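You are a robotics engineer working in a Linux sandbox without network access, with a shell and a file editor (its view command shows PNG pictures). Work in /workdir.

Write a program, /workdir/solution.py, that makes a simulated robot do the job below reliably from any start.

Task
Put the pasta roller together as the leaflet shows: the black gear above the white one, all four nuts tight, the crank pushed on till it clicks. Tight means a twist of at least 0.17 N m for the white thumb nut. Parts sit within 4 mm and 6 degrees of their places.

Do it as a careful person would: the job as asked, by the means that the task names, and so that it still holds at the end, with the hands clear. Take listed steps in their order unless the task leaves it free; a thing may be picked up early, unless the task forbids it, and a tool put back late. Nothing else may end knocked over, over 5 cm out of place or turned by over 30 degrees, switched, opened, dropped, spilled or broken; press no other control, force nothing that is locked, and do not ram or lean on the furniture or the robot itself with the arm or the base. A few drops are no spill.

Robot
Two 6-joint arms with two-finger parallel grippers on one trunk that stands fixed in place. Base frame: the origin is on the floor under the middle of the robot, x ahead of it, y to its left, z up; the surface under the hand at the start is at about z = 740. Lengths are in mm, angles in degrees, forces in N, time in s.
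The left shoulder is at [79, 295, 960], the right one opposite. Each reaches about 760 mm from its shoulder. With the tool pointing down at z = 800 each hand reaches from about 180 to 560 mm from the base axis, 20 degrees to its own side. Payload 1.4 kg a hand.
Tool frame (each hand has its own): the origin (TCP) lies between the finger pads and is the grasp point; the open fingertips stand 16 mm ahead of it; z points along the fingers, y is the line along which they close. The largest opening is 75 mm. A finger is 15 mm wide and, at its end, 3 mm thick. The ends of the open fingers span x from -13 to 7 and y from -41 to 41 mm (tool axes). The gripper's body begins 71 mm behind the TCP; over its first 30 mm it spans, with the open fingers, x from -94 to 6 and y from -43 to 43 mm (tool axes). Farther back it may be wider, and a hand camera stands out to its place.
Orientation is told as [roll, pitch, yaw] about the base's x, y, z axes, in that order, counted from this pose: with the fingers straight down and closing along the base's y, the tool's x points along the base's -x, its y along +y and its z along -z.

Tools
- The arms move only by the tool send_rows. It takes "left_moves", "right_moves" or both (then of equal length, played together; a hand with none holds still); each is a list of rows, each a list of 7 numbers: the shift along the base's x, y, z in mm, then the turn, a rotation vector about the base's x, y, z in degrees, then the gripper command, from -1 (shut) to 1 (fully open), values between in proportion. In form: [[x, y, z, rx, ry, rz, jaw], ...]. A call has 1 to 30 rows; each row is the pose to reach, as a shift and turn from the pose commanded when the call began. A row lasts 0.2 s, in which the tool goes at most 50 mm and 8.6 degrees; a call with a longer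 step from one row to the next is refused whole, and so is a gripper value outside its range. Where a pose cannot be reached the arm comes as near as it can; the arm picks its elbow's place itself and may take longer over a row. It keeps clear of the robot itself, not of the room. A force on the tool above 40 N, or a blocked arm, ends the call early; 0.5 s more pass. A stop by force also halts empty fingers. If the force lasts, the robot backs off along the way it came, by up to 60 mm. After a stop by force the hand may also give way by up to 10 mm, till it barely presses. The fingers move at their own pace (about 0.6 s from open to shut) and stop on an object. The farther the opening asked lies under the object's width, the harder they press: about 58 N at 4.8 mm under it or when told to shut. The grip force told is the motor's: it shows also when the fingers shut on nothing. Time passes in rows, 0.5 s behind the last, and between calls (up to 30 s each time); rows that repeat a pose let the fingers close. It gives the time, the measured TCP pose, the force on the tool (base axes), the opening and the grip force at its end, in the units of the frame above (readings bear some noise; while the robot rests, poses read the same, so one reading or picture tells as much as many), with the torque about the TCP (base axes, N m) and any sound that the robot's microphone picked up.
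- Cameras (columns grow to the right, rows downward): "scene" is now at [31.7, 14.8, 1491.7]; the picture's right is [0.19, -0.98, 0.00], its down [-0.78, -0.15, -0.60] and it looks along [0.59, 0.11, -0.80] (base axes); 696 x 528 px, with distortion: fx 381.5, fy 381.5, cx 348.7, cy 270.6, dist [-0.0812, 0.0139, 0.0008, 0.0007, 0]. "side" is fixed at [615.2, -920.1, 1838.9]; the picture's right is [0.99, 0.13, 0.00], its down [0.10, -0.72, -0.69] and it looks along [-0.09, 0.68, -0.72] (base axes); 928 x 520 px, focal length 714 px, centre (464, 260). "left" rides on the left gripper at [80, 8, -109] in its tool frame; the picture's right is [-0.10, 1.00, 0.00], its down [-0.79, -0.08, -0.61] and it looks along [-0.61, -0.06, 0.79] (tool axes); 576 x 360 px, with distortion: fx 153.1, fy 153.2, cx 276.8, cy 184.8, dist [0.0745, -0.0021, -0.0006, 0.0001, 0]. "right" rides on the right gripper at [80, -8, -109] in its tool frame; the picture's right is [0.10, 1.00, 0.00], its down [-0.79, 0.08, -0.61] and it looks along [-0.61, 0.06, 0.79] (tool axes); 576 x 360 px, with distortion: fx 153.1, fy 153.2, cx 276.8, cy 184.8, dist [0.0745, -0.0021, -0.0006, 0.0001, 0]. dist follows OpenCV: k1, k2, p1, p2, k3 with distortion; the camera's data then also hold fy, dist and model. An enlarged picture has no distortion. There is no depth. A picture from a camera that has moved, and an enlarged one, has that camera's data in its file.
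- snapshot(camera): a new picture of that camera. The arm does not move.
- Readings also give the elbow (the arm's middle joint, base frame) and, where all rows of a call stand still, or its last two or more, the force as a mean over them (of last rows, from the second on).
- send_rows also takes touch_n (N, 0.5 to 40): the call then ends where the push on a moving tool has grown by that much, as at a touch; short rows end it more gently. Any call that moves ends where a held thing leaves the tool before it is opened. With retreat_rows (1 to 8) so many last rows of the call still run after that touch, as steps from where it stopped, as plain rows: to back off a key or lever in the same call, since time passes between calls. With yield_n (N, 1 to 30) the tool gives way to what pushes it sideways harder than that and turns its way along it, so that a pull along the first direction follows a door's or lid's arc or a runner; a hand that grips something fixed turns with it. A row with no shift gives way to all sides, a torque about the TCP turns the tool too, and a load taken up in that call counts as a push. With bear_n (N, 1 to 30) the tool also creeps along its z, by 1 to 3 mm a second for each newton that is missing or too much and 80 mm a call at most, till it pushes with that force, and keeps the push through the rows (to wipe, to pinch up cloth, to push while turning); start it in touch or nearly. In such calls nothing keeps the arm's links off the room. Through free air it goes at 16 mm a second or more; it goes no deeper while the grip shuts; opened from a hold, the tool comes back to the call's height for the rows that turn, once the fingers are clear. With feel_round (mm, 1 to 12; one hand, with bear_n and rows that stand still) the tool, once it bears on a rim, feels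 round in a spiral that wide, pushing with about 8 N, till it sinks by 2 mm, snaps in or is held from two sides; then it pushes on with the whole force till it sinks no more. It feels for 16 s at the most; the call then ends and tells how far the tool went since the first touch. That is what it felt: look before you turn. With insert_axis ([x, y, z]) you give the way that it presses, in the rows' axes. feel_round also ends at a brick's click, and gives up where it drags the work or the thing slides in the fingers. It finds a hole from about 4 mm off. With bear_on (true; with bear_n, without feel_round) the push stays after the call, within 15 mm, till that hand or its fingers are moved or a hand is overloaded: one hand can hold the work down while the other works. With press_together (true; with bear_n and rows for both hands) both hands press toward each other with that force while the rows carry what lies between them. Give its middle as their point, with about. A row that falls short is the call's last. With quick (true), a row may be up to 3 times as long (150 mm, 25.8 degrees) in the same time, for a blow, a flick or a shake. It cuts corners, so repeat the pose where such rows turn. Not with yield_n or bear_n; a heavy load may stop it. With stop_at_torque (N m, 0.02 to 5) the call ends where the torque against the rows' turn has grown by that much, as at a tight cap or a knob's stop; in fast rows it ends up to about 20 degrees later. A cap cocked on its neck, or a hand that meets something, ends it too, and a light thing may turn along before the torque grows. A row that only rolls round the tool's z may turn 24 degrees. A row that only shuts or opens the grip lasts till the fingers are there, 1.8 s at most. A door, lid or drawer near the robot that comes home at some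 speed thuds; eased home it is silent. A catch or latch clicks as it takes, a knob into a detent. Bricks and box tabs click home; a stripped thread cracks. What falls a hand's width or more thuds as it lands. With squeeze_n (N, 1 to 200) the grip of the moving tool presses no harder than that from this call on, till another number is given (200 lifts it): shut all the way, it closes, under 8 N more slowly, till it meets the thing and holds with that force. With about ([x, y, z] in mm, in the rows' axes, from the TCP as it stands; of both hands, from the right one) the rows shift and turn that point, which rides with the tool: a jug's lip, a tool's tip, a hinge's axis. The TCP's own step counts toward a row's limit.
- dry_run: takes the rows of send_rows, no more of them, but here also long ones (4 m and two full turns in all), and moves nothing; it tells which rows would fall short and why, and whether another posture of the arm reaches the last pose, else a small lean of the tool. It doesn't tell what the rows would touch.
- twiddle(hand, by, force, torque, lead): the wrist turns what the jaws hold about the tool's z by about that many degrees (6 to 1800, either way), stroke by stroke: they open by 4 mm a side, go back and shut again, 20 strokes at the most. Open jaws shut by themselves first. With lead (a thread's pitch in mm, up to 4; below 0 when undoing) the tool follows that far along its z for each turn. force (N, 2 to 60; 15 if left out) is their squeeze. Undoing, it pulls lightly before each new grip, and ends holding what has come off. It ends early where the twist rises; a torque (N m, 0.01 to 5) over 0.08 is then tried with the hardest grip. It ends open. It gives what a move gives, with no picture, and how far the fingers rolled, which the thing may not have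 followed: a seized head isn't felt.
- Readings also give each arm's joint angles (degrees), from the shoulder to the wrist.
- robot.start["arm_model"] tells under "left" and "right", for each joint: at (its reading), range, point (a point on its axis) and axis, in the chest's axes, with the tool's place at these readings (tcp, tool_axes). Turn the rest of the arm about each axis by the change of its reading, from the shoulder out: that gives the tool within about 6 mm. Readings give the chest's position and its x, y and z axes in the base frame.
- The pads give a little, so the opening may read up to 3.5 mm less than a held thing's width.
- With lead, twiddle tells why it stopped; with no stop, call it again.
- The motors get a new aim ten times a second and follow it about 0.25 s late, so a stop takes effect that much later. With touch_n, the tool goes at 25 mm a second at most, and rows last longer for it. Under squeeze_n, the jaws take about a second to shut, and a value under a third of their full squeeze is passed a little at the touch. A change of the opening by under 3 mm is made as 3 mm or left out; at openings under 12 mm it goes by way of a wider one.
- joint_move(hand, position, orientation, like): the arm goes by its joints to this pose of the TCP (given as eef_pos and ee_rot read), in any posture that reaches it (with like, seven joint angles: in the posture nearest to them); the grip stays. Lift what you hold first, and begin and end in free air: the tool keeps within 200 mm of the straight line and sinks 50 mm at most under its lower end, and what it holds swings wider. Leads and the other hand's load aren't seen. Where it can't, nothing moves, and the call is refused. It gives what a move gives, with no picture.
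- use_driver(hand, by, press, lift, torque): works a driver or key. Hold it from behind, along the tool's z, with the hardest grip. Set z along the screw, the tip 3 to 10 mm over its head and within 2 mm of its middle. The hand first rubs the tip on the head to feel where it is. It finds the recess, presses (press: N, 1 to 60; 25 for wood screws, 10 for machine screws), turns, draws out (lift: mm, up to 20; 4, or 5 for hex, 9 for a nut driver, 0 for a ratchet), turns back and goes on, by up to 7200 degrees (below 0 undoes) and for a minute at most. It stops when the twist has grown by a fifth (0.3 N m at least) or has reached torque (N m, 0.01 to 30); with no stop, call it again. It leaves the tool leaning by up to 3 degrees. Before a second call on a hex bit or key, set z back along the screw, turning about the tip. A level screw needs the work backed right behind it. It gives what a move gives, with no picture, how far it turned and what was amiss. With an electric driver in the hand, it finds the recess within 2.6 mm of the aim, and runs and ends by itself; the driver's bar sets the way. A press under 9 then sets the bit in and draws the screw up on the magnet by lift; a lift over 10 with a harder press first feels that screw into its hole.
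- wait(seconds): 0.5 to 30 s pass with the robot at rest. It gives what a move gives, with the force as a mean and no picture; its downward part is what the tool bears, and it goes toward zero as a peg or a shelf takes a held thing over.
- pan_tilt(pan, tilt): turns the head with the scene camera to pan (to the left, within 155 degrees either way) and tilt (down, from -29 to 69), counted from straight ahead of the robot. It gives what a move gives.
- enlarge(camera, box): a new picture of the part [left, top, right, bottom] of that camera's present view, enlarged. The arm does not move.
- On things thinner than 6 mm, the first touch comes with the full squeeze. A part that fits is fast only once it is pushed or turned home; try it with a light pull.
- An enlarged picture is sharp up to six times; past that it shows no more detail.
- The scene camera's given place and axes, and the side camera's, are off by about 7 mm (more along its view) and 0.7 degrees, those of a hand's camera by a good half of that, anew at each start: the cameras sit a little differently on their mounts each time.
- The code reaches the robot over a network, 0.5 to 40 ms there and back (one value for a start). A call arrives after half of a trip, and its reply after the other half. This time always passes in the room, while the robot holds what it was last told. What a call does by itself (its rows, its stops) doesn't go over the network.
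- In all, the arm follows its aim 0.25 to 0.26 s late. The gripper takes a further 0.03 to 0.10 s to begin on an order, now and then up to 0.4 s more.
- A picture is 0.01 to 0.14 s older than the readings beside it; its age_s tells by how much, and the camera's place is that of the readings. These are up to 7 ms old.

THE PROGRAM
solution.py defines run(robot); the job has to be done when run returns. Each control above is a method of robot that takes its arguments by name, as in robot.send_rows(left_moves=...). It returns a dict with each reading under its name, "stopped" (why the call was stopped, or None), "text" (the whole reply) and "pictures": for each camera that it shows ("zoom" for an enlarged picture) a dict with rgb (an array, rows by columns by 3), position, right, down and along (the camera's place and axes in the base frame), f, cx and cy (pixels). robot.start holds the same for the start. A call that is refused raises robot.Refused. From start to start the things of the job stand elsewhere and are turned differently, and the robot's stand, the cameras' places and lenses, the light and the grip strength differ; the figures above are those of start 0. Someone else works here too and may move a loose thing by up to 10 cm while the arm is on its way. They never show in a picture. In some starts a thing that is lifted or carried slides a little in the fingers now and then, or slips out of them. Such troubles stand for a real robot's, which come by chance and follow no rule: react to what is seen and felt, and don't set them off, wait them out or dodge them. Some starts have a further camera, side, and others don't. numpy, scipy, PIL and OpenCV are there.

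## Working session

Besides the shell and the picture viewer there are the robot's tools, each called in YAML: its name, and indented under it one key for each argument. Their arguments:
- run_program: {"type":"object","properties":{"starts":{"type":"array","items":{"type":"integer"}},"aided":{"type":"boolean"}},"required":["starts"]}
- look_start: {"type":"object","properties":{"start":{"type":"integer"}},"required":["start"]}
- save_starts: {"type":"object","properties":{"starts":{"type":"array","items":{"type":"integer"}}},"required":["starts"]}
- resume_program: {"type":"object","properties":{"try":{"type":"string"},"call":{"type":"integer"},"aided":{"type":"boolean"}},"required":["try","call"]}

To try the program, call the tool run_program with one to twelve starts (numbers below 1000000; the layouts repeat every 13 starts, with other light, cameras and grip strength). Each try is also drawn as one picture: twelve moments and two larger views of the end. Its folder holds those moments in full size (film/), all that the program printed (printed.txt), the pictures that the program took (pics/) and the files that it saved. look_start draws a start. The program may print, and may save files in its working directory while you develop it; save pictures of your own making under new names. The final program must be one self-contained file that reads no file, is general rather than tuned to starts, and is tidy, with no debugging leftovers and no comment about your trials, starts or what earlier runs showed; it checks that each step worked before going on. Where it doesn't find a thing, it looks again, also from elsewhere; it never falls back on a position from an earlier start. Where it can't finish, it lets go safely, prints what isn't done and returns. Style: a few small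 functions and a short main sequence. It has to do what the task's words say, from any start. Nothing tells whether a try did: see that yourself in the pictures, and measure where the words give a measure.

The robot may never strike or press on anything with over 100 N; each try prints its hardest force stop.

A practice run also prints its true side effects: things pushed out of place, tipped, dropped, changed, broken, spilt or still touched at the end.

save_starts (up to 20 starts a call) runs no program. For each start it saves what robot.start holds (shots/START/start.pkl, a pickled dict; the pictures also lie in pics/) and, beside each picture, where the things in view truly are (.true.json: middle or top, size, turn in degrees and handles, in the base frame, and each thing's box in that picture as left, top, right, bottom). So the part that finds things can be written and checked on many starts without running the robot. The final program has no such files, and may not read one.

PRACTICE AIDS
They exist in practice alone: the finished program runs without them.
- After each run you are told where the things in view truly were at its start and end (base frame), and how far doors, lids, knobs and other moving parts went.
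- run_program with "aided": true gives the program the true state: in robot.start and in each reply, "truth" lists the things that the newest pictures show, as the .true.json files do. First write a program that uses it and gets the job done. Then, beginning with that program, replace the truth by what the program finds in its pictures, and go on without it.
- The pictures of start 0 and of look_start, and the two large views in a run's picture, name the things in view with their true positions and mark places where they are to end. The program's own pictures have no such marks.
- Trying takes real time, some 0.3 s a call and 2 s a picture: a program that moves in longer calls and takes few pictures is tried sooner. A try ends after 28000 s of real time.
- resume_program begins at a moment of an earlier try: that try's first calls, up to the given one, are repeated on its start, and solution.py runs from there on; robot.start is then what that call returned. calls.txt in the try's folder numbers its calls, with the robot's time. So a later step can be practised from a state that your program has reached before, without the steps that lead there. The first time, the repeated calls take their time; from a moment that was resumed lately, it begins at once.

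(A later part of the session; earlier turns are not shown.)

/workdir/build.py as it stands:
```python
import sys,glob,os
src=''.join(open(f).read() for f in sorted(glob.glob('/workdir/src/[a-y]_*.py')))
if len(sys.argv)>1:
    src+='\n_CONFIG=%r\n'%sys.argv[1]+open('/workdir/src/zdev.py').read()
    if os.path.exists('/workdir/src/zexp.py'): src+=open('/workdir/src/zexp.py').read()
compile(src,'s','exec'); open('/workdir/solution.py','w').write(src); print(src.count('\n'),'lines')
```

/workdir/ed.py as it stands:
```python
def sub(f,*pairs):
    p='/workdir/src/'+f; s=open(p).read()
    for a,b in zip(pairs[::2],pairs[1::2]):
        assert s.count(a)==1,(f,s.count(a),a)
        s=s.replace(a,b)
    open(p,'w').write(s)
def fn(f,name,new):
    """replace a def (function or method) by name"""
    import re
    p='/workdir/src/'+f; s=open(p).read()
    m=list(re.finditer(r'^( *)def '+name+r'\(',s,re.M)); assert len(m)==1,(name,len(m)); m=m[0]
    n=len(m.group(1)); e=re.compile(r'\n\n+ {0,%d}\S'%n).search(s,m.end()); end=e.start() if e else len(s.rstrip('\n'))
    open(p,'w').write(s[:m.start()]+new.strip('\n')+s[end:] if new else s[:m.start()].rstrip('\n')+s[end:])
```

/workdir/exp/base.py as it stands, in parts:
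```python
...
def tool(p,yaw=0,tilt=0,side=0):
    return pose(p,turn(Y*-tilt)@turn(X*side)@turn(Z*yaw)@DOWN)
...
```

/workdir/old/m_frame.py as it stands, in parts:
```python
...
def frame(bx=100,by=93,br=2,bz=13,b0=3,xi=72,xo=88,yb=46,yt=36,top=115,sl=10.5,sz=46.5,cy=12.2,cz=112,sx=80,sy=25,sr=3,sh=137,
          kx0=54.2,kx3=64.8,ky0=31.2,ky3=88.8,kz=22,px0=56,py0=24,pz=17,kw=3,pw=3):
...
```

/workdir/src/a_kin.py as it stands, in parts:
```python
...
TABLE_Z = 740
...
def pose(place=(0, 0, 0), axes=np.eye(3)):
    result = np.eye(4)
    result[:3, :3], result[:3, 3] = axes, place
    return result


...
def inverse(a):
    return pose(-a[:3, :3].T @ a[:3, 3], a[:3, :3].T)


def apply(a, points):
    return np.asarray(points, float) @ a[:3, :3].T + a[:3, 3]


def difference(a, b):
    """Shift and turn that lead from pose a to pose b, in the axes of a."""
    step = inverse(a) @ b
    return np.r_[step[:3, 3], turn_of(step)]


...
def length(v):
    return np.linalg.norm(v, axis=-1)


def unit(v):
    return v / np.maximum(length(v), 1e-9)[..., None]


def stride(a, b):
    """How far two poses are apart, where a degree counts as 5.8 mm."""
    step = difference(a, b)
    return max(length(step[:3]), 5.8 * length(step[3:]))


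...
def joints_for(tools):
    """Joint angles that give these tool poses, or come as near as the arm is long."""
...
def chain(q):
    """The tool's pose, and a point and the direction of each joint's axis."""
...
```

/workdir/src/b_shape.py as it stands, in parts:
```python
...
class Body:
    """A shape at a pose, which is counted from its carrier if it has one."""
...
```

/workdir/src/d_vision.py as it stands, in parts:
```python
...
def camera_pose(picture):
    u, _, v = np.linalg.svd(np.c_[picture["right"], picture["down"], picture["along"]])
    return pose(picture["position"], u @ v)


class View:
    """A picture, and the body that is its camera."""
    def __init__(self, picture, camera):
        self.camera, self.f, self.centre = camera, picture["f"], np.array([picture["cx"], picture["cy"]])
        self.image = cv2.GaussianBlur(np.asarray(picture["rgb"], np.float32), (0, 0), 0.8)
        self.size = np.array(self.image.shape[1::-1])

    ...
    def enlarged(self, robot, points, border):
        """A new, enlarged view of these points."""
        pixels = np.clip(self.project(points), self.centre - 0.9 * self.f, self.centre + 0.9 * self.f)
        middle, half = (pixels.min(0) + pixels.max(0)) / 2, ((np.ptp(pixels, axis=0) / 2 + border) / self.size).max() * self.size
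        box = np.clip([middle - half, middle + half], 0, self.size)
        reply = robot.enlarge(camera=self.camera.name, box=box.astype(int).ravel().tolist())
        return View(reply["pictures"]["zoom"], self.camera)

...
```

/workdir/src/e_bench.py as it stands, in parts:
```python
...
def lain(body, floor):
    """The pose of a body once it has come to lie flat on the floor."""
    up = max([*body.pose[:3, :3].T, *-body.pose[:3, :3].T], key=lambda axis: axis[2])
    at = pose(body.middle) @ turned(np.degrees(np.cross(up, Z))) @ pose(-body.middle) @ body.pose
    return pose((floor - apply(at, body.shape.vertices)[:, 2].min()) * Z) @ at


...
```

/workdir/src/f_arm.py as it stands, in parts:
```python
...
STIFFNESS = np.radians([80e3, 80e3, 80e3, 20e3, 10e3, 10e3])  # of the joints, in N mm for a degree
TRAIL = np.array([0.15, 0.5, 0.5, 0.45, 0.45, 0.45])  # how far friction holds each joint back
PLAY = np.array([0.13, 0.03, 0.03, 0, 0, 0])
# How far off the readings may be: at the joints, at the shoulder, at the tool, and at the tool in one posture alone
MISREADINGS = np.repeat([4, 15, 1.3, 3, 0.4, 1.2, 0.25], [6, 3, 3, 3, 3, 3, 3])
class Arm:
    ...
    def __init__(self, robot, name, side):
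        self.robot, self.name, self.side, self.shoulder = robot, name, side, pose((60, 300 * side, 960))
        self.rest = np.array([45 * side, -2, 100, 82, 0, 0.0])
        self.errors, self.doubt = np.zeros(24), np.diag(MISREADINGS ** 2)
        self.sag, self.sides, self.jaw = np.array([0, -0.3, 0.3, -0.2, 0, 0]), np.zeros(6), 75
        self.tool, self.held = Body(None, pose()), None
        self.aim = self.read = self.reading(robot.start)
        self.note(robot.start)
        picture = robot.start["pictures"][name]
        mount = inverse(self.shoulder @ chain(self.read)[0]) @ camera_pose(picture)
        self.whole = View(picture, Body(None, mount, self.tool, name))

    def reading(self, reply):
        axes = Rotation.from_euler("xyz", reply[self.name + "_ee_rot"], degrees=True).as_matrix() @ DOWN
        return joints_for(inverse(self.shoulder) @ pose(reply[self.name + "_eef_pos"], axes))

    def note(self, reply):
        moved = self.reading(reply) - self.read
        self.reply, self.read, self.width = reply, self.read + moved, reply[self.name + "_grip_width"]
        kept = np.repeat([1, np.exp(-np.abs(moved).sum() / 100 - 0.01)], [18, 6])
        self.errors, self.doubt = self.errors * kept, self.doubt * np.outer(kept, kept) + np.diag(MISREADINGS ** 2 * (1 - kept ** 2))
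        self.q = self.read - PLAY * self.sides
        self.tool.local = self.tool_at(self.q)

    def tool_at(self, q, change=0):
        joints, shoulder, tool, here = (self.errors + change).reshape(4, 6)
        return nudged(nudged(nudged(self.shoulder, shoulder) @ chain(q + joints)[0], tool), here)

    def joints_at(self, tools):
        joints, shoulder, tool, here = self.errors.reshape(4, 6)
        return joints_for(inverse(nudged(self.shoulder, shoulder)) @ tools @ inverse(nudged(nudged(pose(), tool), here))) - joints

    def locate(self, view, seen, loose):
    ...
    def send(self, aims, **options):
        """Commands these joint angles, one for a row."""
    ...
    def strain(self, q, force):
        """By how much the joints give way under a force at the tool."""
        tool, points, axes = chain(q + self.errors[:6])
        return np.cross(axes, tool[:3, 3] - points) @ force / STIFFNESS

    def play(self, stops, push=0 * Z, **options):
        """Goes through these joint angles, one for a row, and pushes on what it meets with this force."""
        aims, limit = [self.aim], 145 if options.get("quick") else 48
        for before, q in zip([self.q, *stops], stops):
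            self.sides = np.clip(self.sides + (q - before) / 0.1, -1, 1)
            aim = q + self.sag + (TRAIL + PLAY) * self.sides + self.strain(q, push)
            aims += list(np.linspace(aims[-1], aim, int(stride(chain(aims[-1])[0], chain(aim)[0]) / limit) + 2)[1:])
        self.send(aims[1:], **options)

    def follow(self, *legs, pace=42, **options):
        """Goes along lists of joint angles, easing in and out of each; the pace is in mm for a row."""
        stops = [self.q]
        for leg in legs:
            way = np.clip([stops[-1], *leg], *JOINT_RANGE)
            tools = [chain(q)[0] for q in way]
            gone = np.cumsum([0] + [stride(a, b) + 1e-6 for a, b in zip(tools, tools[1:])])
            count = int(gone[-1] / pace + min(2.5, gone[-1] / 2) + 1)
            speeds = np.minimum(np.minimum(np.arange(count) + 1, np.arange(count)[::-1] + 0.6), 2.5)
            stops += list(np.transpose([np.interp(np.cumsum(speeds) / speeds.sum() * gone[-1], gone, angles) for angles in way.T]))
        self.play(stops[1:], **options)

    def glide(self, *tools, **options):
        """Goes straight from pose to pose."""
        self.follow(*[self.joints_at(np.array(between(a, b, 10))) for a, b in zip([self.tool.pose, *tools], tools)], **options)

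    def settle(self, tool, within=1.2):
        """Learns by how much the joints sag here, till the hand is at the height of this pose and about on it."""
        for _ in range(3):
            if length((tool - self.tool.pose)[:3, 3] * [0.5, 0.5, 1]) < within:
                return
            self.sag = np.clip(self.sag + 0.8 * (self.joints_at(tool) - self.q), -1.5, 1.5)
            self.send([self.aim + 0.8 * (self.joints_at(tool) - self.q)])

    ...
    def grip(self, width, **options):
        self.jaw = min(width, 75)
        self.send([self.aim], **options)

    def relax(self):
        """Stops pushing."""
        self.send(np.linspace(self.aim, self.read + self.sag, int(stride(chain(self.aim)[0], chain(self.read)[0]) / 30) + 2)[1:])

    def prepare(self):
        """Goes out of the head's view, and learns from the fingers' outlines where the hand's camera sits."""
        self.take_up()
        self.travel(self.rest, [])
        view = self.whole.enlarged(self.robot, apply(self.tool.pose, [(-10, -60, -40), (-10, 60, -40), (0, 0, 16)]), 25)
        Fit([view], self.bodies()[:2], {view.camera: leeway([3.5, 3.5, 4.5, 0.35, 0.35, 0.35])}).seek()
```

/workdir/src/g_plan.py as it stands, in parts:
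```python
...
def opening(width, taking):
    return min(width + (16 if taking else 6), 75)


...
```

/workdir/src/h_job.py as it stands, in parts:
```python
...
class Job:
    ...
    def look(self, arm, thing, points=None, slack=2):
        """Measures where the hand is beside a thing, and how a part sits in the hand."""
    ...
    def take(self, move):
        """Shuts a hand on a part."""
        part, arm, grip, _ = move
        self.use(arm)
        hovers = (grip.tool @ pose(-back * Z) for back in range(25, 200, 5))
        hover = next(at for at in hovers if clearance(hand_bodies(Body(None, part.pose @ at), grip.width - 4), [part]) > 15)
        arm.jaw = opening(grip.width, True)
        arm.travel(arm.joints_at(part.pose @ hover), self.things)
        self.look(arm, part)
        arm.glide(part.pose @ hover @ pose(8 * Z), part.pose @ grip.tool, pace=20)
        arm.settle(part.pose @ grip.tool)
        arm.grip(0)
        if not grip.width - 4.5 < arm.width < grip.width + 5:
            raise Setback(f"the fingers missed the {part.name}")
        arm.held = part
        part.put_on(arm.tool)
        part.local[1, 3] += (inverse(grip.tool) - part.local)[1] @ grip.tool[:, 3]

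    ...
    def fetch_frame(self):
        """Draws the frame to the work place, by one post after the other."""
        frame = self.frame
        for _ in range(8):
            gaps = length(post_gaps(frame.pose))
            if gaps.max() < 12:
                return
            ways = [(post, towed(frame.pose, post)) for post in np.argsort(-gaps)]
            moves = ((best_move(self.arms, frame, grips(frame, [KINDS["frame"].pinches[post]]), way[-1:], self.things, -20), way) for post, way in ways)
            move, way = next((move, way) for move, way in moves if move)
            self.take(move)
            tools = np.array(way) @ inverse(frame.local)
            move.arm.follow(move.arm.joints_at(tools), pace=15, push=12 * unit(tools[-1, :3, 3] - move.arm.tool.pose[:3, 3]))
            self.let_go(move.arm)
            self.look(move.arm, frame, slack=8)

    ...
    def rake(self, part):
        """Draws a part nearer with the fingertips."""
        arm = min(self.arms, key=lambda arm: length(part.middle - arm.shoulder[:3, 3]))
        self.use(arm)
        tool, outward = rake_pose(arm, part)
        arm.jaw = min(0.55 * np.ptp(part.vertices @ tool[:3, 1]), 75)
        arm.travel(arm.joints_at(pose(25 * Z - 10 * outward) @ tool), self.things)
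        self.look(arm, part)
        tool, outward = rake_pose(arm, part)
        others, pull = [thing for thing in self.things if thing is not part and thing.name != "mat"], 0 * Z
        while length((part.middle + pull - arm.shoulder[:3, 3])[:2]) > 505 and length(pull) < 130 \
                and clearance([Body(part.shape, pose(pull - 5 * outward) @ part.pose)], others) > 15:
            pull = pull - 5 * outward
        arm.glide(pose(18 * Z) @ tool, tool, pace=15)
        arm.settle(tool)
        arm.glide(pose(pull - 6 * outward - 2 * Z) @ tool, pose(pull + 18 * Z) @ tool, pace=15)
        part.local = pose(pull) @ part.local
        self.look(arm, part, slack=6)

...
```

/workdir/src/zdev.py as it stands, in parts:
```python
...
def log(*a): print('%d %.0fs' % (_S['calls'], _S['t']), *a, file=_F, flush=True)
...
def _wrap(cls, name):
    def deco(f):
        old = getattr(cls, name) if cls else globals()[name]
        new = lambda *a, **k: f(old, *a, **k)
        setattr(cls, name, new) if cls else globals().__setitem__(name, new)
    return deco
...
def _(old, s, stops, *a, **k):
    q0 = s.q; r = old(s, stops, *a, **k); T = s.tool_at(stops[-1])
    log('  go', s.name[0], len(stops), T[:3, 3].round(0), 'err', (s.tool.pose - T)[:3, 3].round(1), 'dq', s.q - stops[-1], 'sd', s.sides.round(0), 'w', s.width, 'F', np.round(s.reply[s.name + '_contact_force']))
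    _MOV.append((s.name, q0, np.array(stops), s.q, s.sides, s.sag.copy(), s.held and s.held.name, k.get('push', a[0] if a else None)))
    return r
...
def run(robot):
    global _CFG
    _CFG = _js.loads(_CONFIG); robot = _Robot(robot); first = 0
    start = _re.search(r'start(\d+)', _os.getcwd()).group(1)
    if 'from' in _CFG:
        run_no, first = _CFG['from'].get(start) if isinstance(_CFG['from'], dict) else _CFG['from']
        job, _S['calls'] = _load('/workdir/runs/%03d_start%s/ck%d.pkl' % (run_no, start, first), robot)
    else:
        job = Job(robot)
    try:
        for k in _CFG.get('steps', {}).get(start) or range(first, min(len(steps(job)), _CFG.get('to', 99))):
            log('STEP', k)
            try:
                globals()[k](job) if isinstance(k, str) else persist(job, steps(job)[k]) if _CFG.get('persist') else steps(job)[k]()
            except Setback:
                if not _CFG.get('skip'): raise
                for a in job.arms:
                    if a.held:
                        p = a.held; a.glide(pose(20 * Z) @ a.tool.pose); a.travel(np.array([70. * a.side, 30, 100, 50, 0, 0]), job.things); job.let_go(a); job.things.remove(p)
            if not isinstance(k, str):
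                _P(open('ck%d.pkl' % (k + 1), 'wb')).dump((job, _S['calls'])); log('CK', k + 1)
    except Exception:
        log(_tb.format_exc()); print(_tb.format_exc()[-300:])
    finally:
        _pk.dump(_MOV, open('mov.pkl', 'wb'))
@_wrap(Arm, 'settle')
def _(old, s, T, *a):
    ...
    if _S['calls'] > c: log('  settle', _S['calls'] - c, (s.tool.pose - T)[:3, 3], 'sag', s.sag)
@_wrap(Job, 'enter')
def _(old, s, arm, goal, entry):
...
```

View /workdir/pics/m.png

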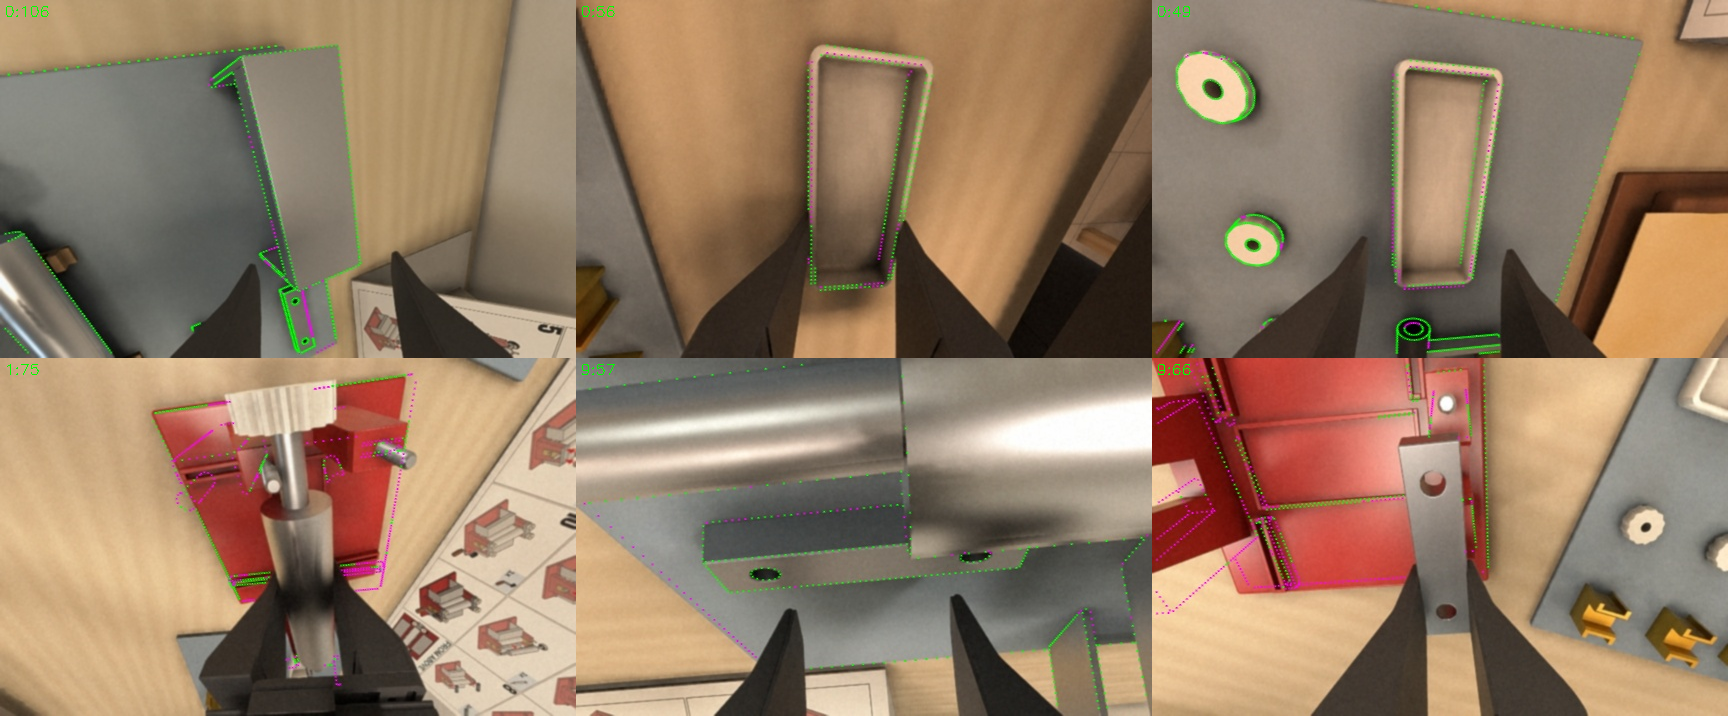

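```bash
cd /workdir && cat > /tmp/e.py <<'E'
import sys; sys.path.insert(0,'/workdir')
from ed import *
sub('f_arm.py','''TRAIL = np.array([0.15, 0.5, 0.5, 0.45, 0.45, 0.45])  # how far friction holds each joint back
''','''TRAIL = np.array([0.22, 0.12, 0.15, 0.3, 0.35, 0.4])  # how far friction holds each joint back
LOADED = np.array([0, 2.5, 2.5, 0.6, 0.3, 0])  # and how much more under the arm's weight, as N at the tool
''','self.sag, self.sides, self.jaw = np.array([0, -0.3, 0.3, -0.2, 0, 0]), np.zeros(6), 75','self.friction, self.sides, self.jaw = np.ones(6), np.zeros(6), 75',
'''            aim = q + self.sag + (TRAIL + PLAY) * self.sides + self.strain(q, push)
''','''            trail = self.friction * (TRAIL + LOADED * np.abs(self.strain(q, Z)))
            aim = q + (trail + PLAY) * self.sides + self.strain(q, push)
''','''        self.send(aims[1:], **options)
''','''        self.send(aims[1:], **options)
        if not (self.held or push.any() or options) and len(stops) > 3:
            steady = (stops[-1] - stops[-4]) * self.sides > 1
            self.friction = np.clip(self.friction + 0.25 * steady * np.clip((stops[-1] - self.q) * self.sides / trail, -0.6, 0.6), 0.5, 2)
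''','self.read + self.sag','self.read',
'''[stride(a, b) + 1e-6 for a, b in zip(tools, tools[1:])])''','''[max(stride(a, b), 5 * swing, 1e-6) for a, b, swing in zip(tools, tools[1:], np.abs(np.diff(way, axis=0)).max(1))])''',
'''        mount = inverse(self.shoulder @ chain(self.read)[0]) @ camera_pose(picture)
        self.whole = View(picture, Body(None, mount, self.tool, name))
''','''        self.mount = inverse(self.shoulder @ chain(self.read)[0]) @ camera_pose(picture)
        self.whole = View(picture, Body(None, self.mount, self.tool, name))
''','view = self.whole.enlarged(self.robot, apply(self.tool.pose, [(-10, -60, -40), (-10, 60, -40), (0, 0, 16)]), 25)','view = self.see(apply(self.tool.pose, [(-10, -55, -35), (-10, 55, -35), (0, 0, 10)]))')
fn('f_arm.py','note','''
    def note(self, reply):
        self.reply, self.width = reply, reply[self.name + "_grip_width"]
        self.note_joints(self.reading(reply))

    def note_joints(self, read):
        kept = np.repeat([1, np.exp(-np.abs(read - self.read).sum() / 100 - 0.005)], [18, 6])
        self.errors, self.doubt = self.errors * kept, self.doubt * np.outer(kept, kept) + np.diag(MISREADINGS ** 2 * (1 - kept ** 2))
        self.read, self.q = read, read - PLAY * self.sides
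        self.tool.local = self.tool_at(self.q)

    def see(self, points):
        view = self.whole.enlarged(self.robot, points, 35)
        self.note_joints(joints_for(inverse(self.shoulder) @ view.told @ inverse(self.mount)))
        return view
''')
fn('f_arm.py','settle','''
    def descend(self, tool):
        """Comes down the last few mm on a pose, and again with a better aim if the hand stops beside it."""
        aim = tool
        for _ in range(3):
            self.glide(aim @ pose(-9 * Z), aim, pace=8)
            miss = (tool - self.tool.pose)[:3, 3]
            if length(miss @ tool[:3, :3] / [3, 3, 1.8]) < 1:
                return
            aim = pose(0.8 * np.clip(miss, -4, 4)) @ aim
''')
sub('d_vision.py','        self.size = np.array(self.image.shape[1::-1])','        self.size, self.told = np.array(self.image.shape[1::-1]), camera_pose(picture)')
sub('h_job.py','''        arm.glide(part.pose @ hover @ pose(8 * Z), part.pose @ grip.tool, pace=20)
        arm.settle(part.pose @ grip.tool)
''','''        arm.descend(part.pose @ hover @ pose(8 * Z), part.pose @ grip.tool)
''','''        arm.glide(pose(18 * Z) @ tool, tool, pace=15)
        arm.settle(tool)
''','''        arm.descend(pose(18 * Z) @ tool, tool)
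''','push=12 * unit','push=18 * unit','''            self.look(move.arm, frame, slack=8)''','''            frame.local = lain(frame, TABLE_Z)
            self.look(move.arm, frame, slack=10)''','arm.jaw = opening(grip.width, True)','arm.jaw = opening(grip.width, True)')
sub('f_arm.py','def descend(self, tool):','def descend(self, over, tool):','Comes down the last few mm on a pose','Comes down on a pose','self.glide(aim @ pose(-9 * Z), aim, pace=8)','self.glide(over, aim, pace=20)',
'''            aim = pose(0.8 * np.clip(miss, -4, 4)) @ aim
''','''            aim = pose(0.8 * np.clip(miss, -4, 4)) @ aim
            over = pose(12 * unit((over - tool)[:3, 3])) @ aim
''')
sub('g_plan.py','16 if taking else 6','14 + 0.2 * width if taking else 6')
s=open('/workdir/src/zdev.py').read()
s=s[:s.index("@_wrap(Arm, 'settle')")]+s[s.index("@_wrap(Job, 'enter')"):]
s=s.replace('s.sag.copy()','s.aim').replace("np.array([70. * a.side, 30, 100, 50, 0, 0])","np.array([38. * a.side, 24, 122, 34, 0, 0])")
s+='''@_wrap(Arm, 'see')
def _(old, s, p):
    T = s.tool.pose; v = old(s, p)
    if stride(T, s.tool.pose) > 1: log('  STILL MOVING', difference(T, s.tool.pose))
    return v
'''
open('/workdir/src/zdev.py','w').write(s)
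E
python /tmp/e.py;  python build.py '{"fits":0,"steps":{"0":[0,1,2,3,4],"1":[0,1,5,6,7,11],"6":[0,1,6,9,3,4],"9":[0,1,11,12,3,6]}}'
```

```text
1339 lines
```

run_program:
  starts: [0,1,6,9]

```text
start 0: the program ran to its end; ended at 57 s after 36 calls; force stops 0; side effects: none; picture: runs/012_start0/film.png
truly, at the start (base frame, mm): red roller frame middle [521.0, 111.0, 808.0], turned -108.0 degrees; white-geared roller middle [437.0, 423.0, 770.0], turned 2.0 degrees; feed table middle [581.0, 483.0, 785.0], turned -88.0 degrees; bridge plate middle [586.0, 348.0, 753.0], turned 2.0 degrees; black-geared roller middle [507.0, 417.0, 770.0], turned 2.0 degrees; feed table middle [669.0, 486.0, 785.0], turned -88.0 degrees; bridge plate middle [666.0, 351.0, 753.0], turned 2.0 degrees; brass bearing block middle [449.0, -86.0, 765.0], turned -92.0 degrees; brass bearing block middle [447.0, -152.0, 765.0], turned -92.0 degrees; brass bearing block middle [445.0, -218.0, 765.0], turned -92.0 degrees; brass bearing block middle [443.0, -284.0, 765.0], turned -92.0 degrees; flour tray middle [608.0, -129.0, 758.0], turned -92.0 degrees; white thumb nut middle [516.0, -88.0, 756.0], turned 88.0 degrees; white thumb nut middle [514.0, -154.0, 756.0], turned 88.0 degrees; white thumb nut middle [512.0, -220.0, 756.0], turned 88.0 degrees; white thumb nut middle [510.0, -286.0, 756.0], turned 88.0 degrees
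truly, at the end (base frame, mm): red roller frame middle [442.0, 113.0, 808.0], turned -67.0 degrees; white-geared roller middle [437.0, 423.0, 770.0], turned 2.0 degrees; feed table middle [581.0, 483.0, 785.0], turned -88.0 degrees; bridge plate middle [586.0, 348.0, 753.0], turned 2.0 degrees; black-geared roller middle [507.0, 417.0, 770.0], turned 2.0 degrees; feed table middle [669.0, 486.0, 785.0], turned -88.0 degrees; bridge plate middle [666.0, 351.0, 753.0], turned 2.0 degrees; brass bearing block middle [449.0, -86.0, 765.0], turned -92.0 degrees; brass bearing block middle [447.0, -152.0, 765.0], turned -92.0 degrees; brass bearing block middle [445.0, -218.0, 765.0], turned -92.0 degrees; brass bearing block middle [443.0, -284.0, 765.0], turned -92.0 degrees; flour tray middle [608.0, -129.0, 758.0], turned -92.0 degrees; white thumb nut middle [516.0, -88.0, 756.0], turned 88.0 degrees; white thumb nut middle [514.0, -154.0, 756.0], turned 88.0 degrees; white thumb nut middle [512.0, -220.0, 756.0], turned 88.0 degrees; white thumb nut middle [510.0, -286.0, 756.0], turned 88.0 degrees
ength(thing.shape.half))})
    ~~~~~~~~~~^^^^^^^^^^^^^^^^^^^^^^^^^^^^^^^^^^^^^^^^^^^^^^^^^^^^^^^^^^^^^^^^^^^^^^^^^^^^^^^^^^^^^^^^^^^
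  File "solution.py", line 814, in locate
    raise Setback(f"the {seen[0].name} does not show where it was")
<run_path>.Setback: the frame does not show where it was

start 1: the program ran to its end; ended at 225 s after 147 calls; force stops 0; side effects: none; picture: runs/012_start1/film.png
truly, at the start (base frame, mm): red roller frame middle [535.0, 151.0, 808.0], turned -74.0 degrees; white-geared roller middle [434.0, 436.0, 770.0], turned 0.0 degrees; feed table middle [580.0, 490.0, 785.0], turned -90.0 degrees; bridge plate middle [580.0, 355.0, 753.0], turned 0.0 degrees; black-geared roller middle [504.0, 426.0, 770.0], turned 0.0 degrees; feed table middle [668.0, 490.0, 785.0], turned -90.0 degrees; bridge plate middle [660.0, 355.0, 753.0], turned 0.0 degrees; brass bearing block middle [427.0, -78.0, 765.0], turned -86.0 degrees; brass bearing block middle [431.0, -144.0, 765.0], turned -86.0 degrees; brass bearing block middle [435.0, -210.0, 765.0], turned -86.0 degrees; brass bearing block middle [439.0, -275.0, 765.0], turned -86.0 degrees; flour tray middle [589.0, -107.0, 758.0], turned -86.0 degrees; white thumb nut middle [494.0, -74.0, 756.0], turned 94.0 degrees; white thumb nut middle [498.0, -140.0, 756.0], turned 94.0 degrees; white thumb nut middle [502.0, -205.0, 756.0], turned 94.0 degrees; white thumb nut middle [506.0, -271.0, 756.0], turned 94.0 degrees
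truly, at the end (base frame, mm): red roller frame middle [528.0, 148.0, 808.0], turned -69.0 degrees; white-geared roller middle [526.0, 154.0, 812.0], turned 21.0 degrees; feed table middle [580.0, 490.0, 785.0], turned -90.0 degrees; bridge plate middle [498.0, 222.0, 859.0], turned 111.0 degrees; black-geared roller middle [504.0, 426.0, 770.0], turned 0.0 degrees; feed table middle [668.0, 490.0, 785.0], turned -90.0 degrees; bridge plate middle [660.0, 355.0, 753.0], turned 0.0 degrees; brass bearing block middle [498.0, 223.0, 802.0], turned -69.0 degrees; brass bearing block middle [557.0, 73.0, 802.0], turned -69.0 degrees; brass bearing block middle [435.0, -210.0, 765.0], turned -86.0 degrees; brass bearing block middle [439.0, -275.0, 765.0], turned -86.0 degrees; flour tray middle [589.0, -107.0, 758.0], turned -86.0 degrees; white thumb nut middle [494.0, -74.0, 756.0], turned 94.0 degrees; white thumb nut middle [498.0, -140.0, 756.0], turned 94.0 degrees; white thumb nut middle [502.0, -205.0, 756.0], turned 94.0 degrees; white thumb nut middle [506.0, -271.0, 756.0], turned 94.0 degrees

start 6: the program ran to its end; ended at 274 s after 167 calls; force stops 0; side effects: none; picture: runs/012_start6/film.png
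truly, at the start (base frame, mm): red roller frame middle [544.0, 92.0, 808.0], turned -102.0 degrees; white-geared roller middle [422.0, 403.0, 770.0], turned 2.0 degrees; feed table middle [567.0, 462.0, 785.0], turned -88.0 degrees; bridge plate middle [570.0, 327.0, 753.0], turned 2.0 degrees; black-geared roller middle [493.0, 396.0, 770.0], turned 2.0 degrees; feed table middle [654.0, 464.0, 785.0], turned -88.0 degrees; bridge plate middle [650.0, 329.0, 753.0], turned 2.0 degrees; brass bearing block middle [435.0, -91.0, 765.0], turned -90.0 degrees; brass bearing block middle [435.0, -157.0, 765.0], turned -90.0 degrees; brass bearing block middle [435.0, -223.0, 765.0], turned -90.0 degrees; brass bearing block middle [435.0, -289.0, 765.0], turned -90.0 degrees; flour tray middle [595.0, -130.0, 758.0], turned -90.0 degrees; white thumb nut middle [502.0, -91.0, 756.0], turned 90.0 degrees; white thumb nut middle [502.0, -157.0, 756.0], turned 90.0 degrees; white thumb nut middle [502.0, -223.0, 756.0], turned 90.0 degrees; white thumb nut middle [502.0, -289.0, 756.0], turned 90.0 degrees
truly, at the end (base frame, mm): red roller frame middle [410.0, 88.0, 808.0], turned -89.0 degrees; white-geared roller middle [422.0, 403.0, 770.0], turned 2.0 degrees; feed table middle [469.0, 89.0, 789.0], turned -89.0 degrees; bridge plate middle [570.0, 327.0, 753.0], turned 2.0 degrees; black-geared roller middle [493.0, 396.0, 770.0], turned 2.0 degrees; feed table middle [350.0, 86.0, 789.0], turned 91.0 degrees; bridge plate middle [650.0, 329.0, 753.0], turned 2.0 degrees; brass bearing block middle [411.0, 7.0, 802.0], turned -89.0 degrees; brass bearing block middle [411.0, 7.0, 836.0], turned -89.0 degrees; brass bearing block middle [435.0, -223.0, 765.0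], turned -90.0 degrees; brass bearing block middle [435.0, -289.0, 765.0], turned -90.0 degrees; flour tray middle [595.0, -130.0, 758.0], turned -90.0 degrees; white thumb nut middle [502.0, -91.0, 756.0], turned 90.0 degrees; white thumb nut middle [502.0, -157.0, 756.0], turned 90.0 degrees; white thumb nut middle [502.0, -223.0, 756.0], turned 90.0 degrees; white thumb nut middle [502.0, -289.0, 756.0], turned 90.0 degrees

start 9: the program ran to its end; ended at 207 s after 123 calls; force stops 0; side effects: none; picture: runs/012_start9/film.png
truly, at the start (base frame, mm): red roller frame middle [529.0, 146.0, 808.0], turned -109.0 degrees; white-geared roller middle [430.0, 432.0, 770.0], turned 0.0 degrees; feed table middle [575.0, 487.0, 785.0], turned -90.0 degrees; bridge plate middle [576.0, 352.0, 753.0], turned 0.0 degrees; black-geared roller middle [500.0, 423.0, 770.0], turned 0.0 degrees; feed table middle [663.0, 488.0, 785.0], turned -90.0 degrees; bridge plate middle [656.0, 353.0, 753.0], turned 0.0 degrees; brass bearing block middle [425.0, -83.0, 765.0], turned -90.0 degrees; brass bearing block middle [425.0, -149.0, 765.0], turned -90.0 degrees; brass bearing block middle [424.0, -215.0, 765.0], turned -90.0 degrees; brass bearing block middle [424.0, -281.0, 765.0], turned -90.0 degrees; flour tray middle [585.0, -123.0, 758.0], turned -90.0 degrees; white thumb nut middle [492.0, -84.0, 756.0], turned 90.0 degrees; white thumb nut middle [492.0, -150.0, 756.0], turned 90.0 degrees; white thumb nut middle [491.0, -216.0, 756.0], turned 90.0 degrees; white thumb nut middle [491.0, -282.0, 756.0], turned 90.0 degrees
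truly, at the end (base frame, mm): red roller frame middle [363.0, 81.0, 808.0], turned -92.0 degrees; white-geared roller middle [430.0, 432.0, 770.0], turned 0.0 degrees; feed table middle [576.0, 487.0, 785.0], turned -90.0 degrees; bridge plate middle [365.0, 161.0, 859.0], turned -92.0 degrees; black-geared roller middle [500.0, 423.0, 770.0], turned 0.0 degrees; feed table middle [664.0, 488.0, 785.0], turned -90.0 degrees; bridge plate middle [577.0, 353.0, 753.0], turned 0.0 degrees; brass bearing block middle [425.0, -83.0, 765.0], turned -90.0 degrees; brass bearing block middle [425.0, -149.0, 765.0], turned -90.0 degrees; brass bearing block middle [424.0, -215.0, 765.0], turned -90.0 degrees; brass bearing block middle [424.0, -281.0, 765.0], turned -90.0 degrees; flour tray middle [585.0, -123.0, 758.0], turned -90.0 degrees; white thumb nut middle [492.0, -84.0, 756.0], turned 90.0 degrees; white thumb nut middle [492.0, -150.0, 756.0], turned 90.0 degrees; white thumb nut middle [491.0, -216.0, 756.0], turned 90.0 degrees; white thumb nut middle [491.0, -282.0, 756.0], turned 90.0 degrees
ngth(thing.shape.half))})
    ~~~~~~~~~~^^^^^^^^^^^^^^^^^^^^^^^^^^^^^^^^^^^^^^^^^^^^^^^^^^^^^^^^^^^^^^^^^^^^^^^^^^^^^^^^^^^^^^^^^^^
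  File "solution.py", line 814, in locate
    raise Setback(f"the {seen[0].name} does not show where it was")
<run_path>.Setback: the bridge does not show where it was
```

```bash
cd /workdir && ls && wc -l src/*.py
```

```text
arm2.pkl
build.py
dev.py
ed.py
exp
frame.pkl
lg
mont.py
old
pics
runs
shots
solution.py
src
start0
t_mov.py
t_plan.py
t_r.py
t_survey.py
vm.py
  124 src/a_kin.py
  142 src/b_shape.py
  131 src/c_parts.py
  246 src/d_vision.py
  108 src/e_bench.py
  159 src/f_arm.py
  108 src/g_plan.py
  197 src/h_job.py
  122 src/zdev.py
 1337 total
```

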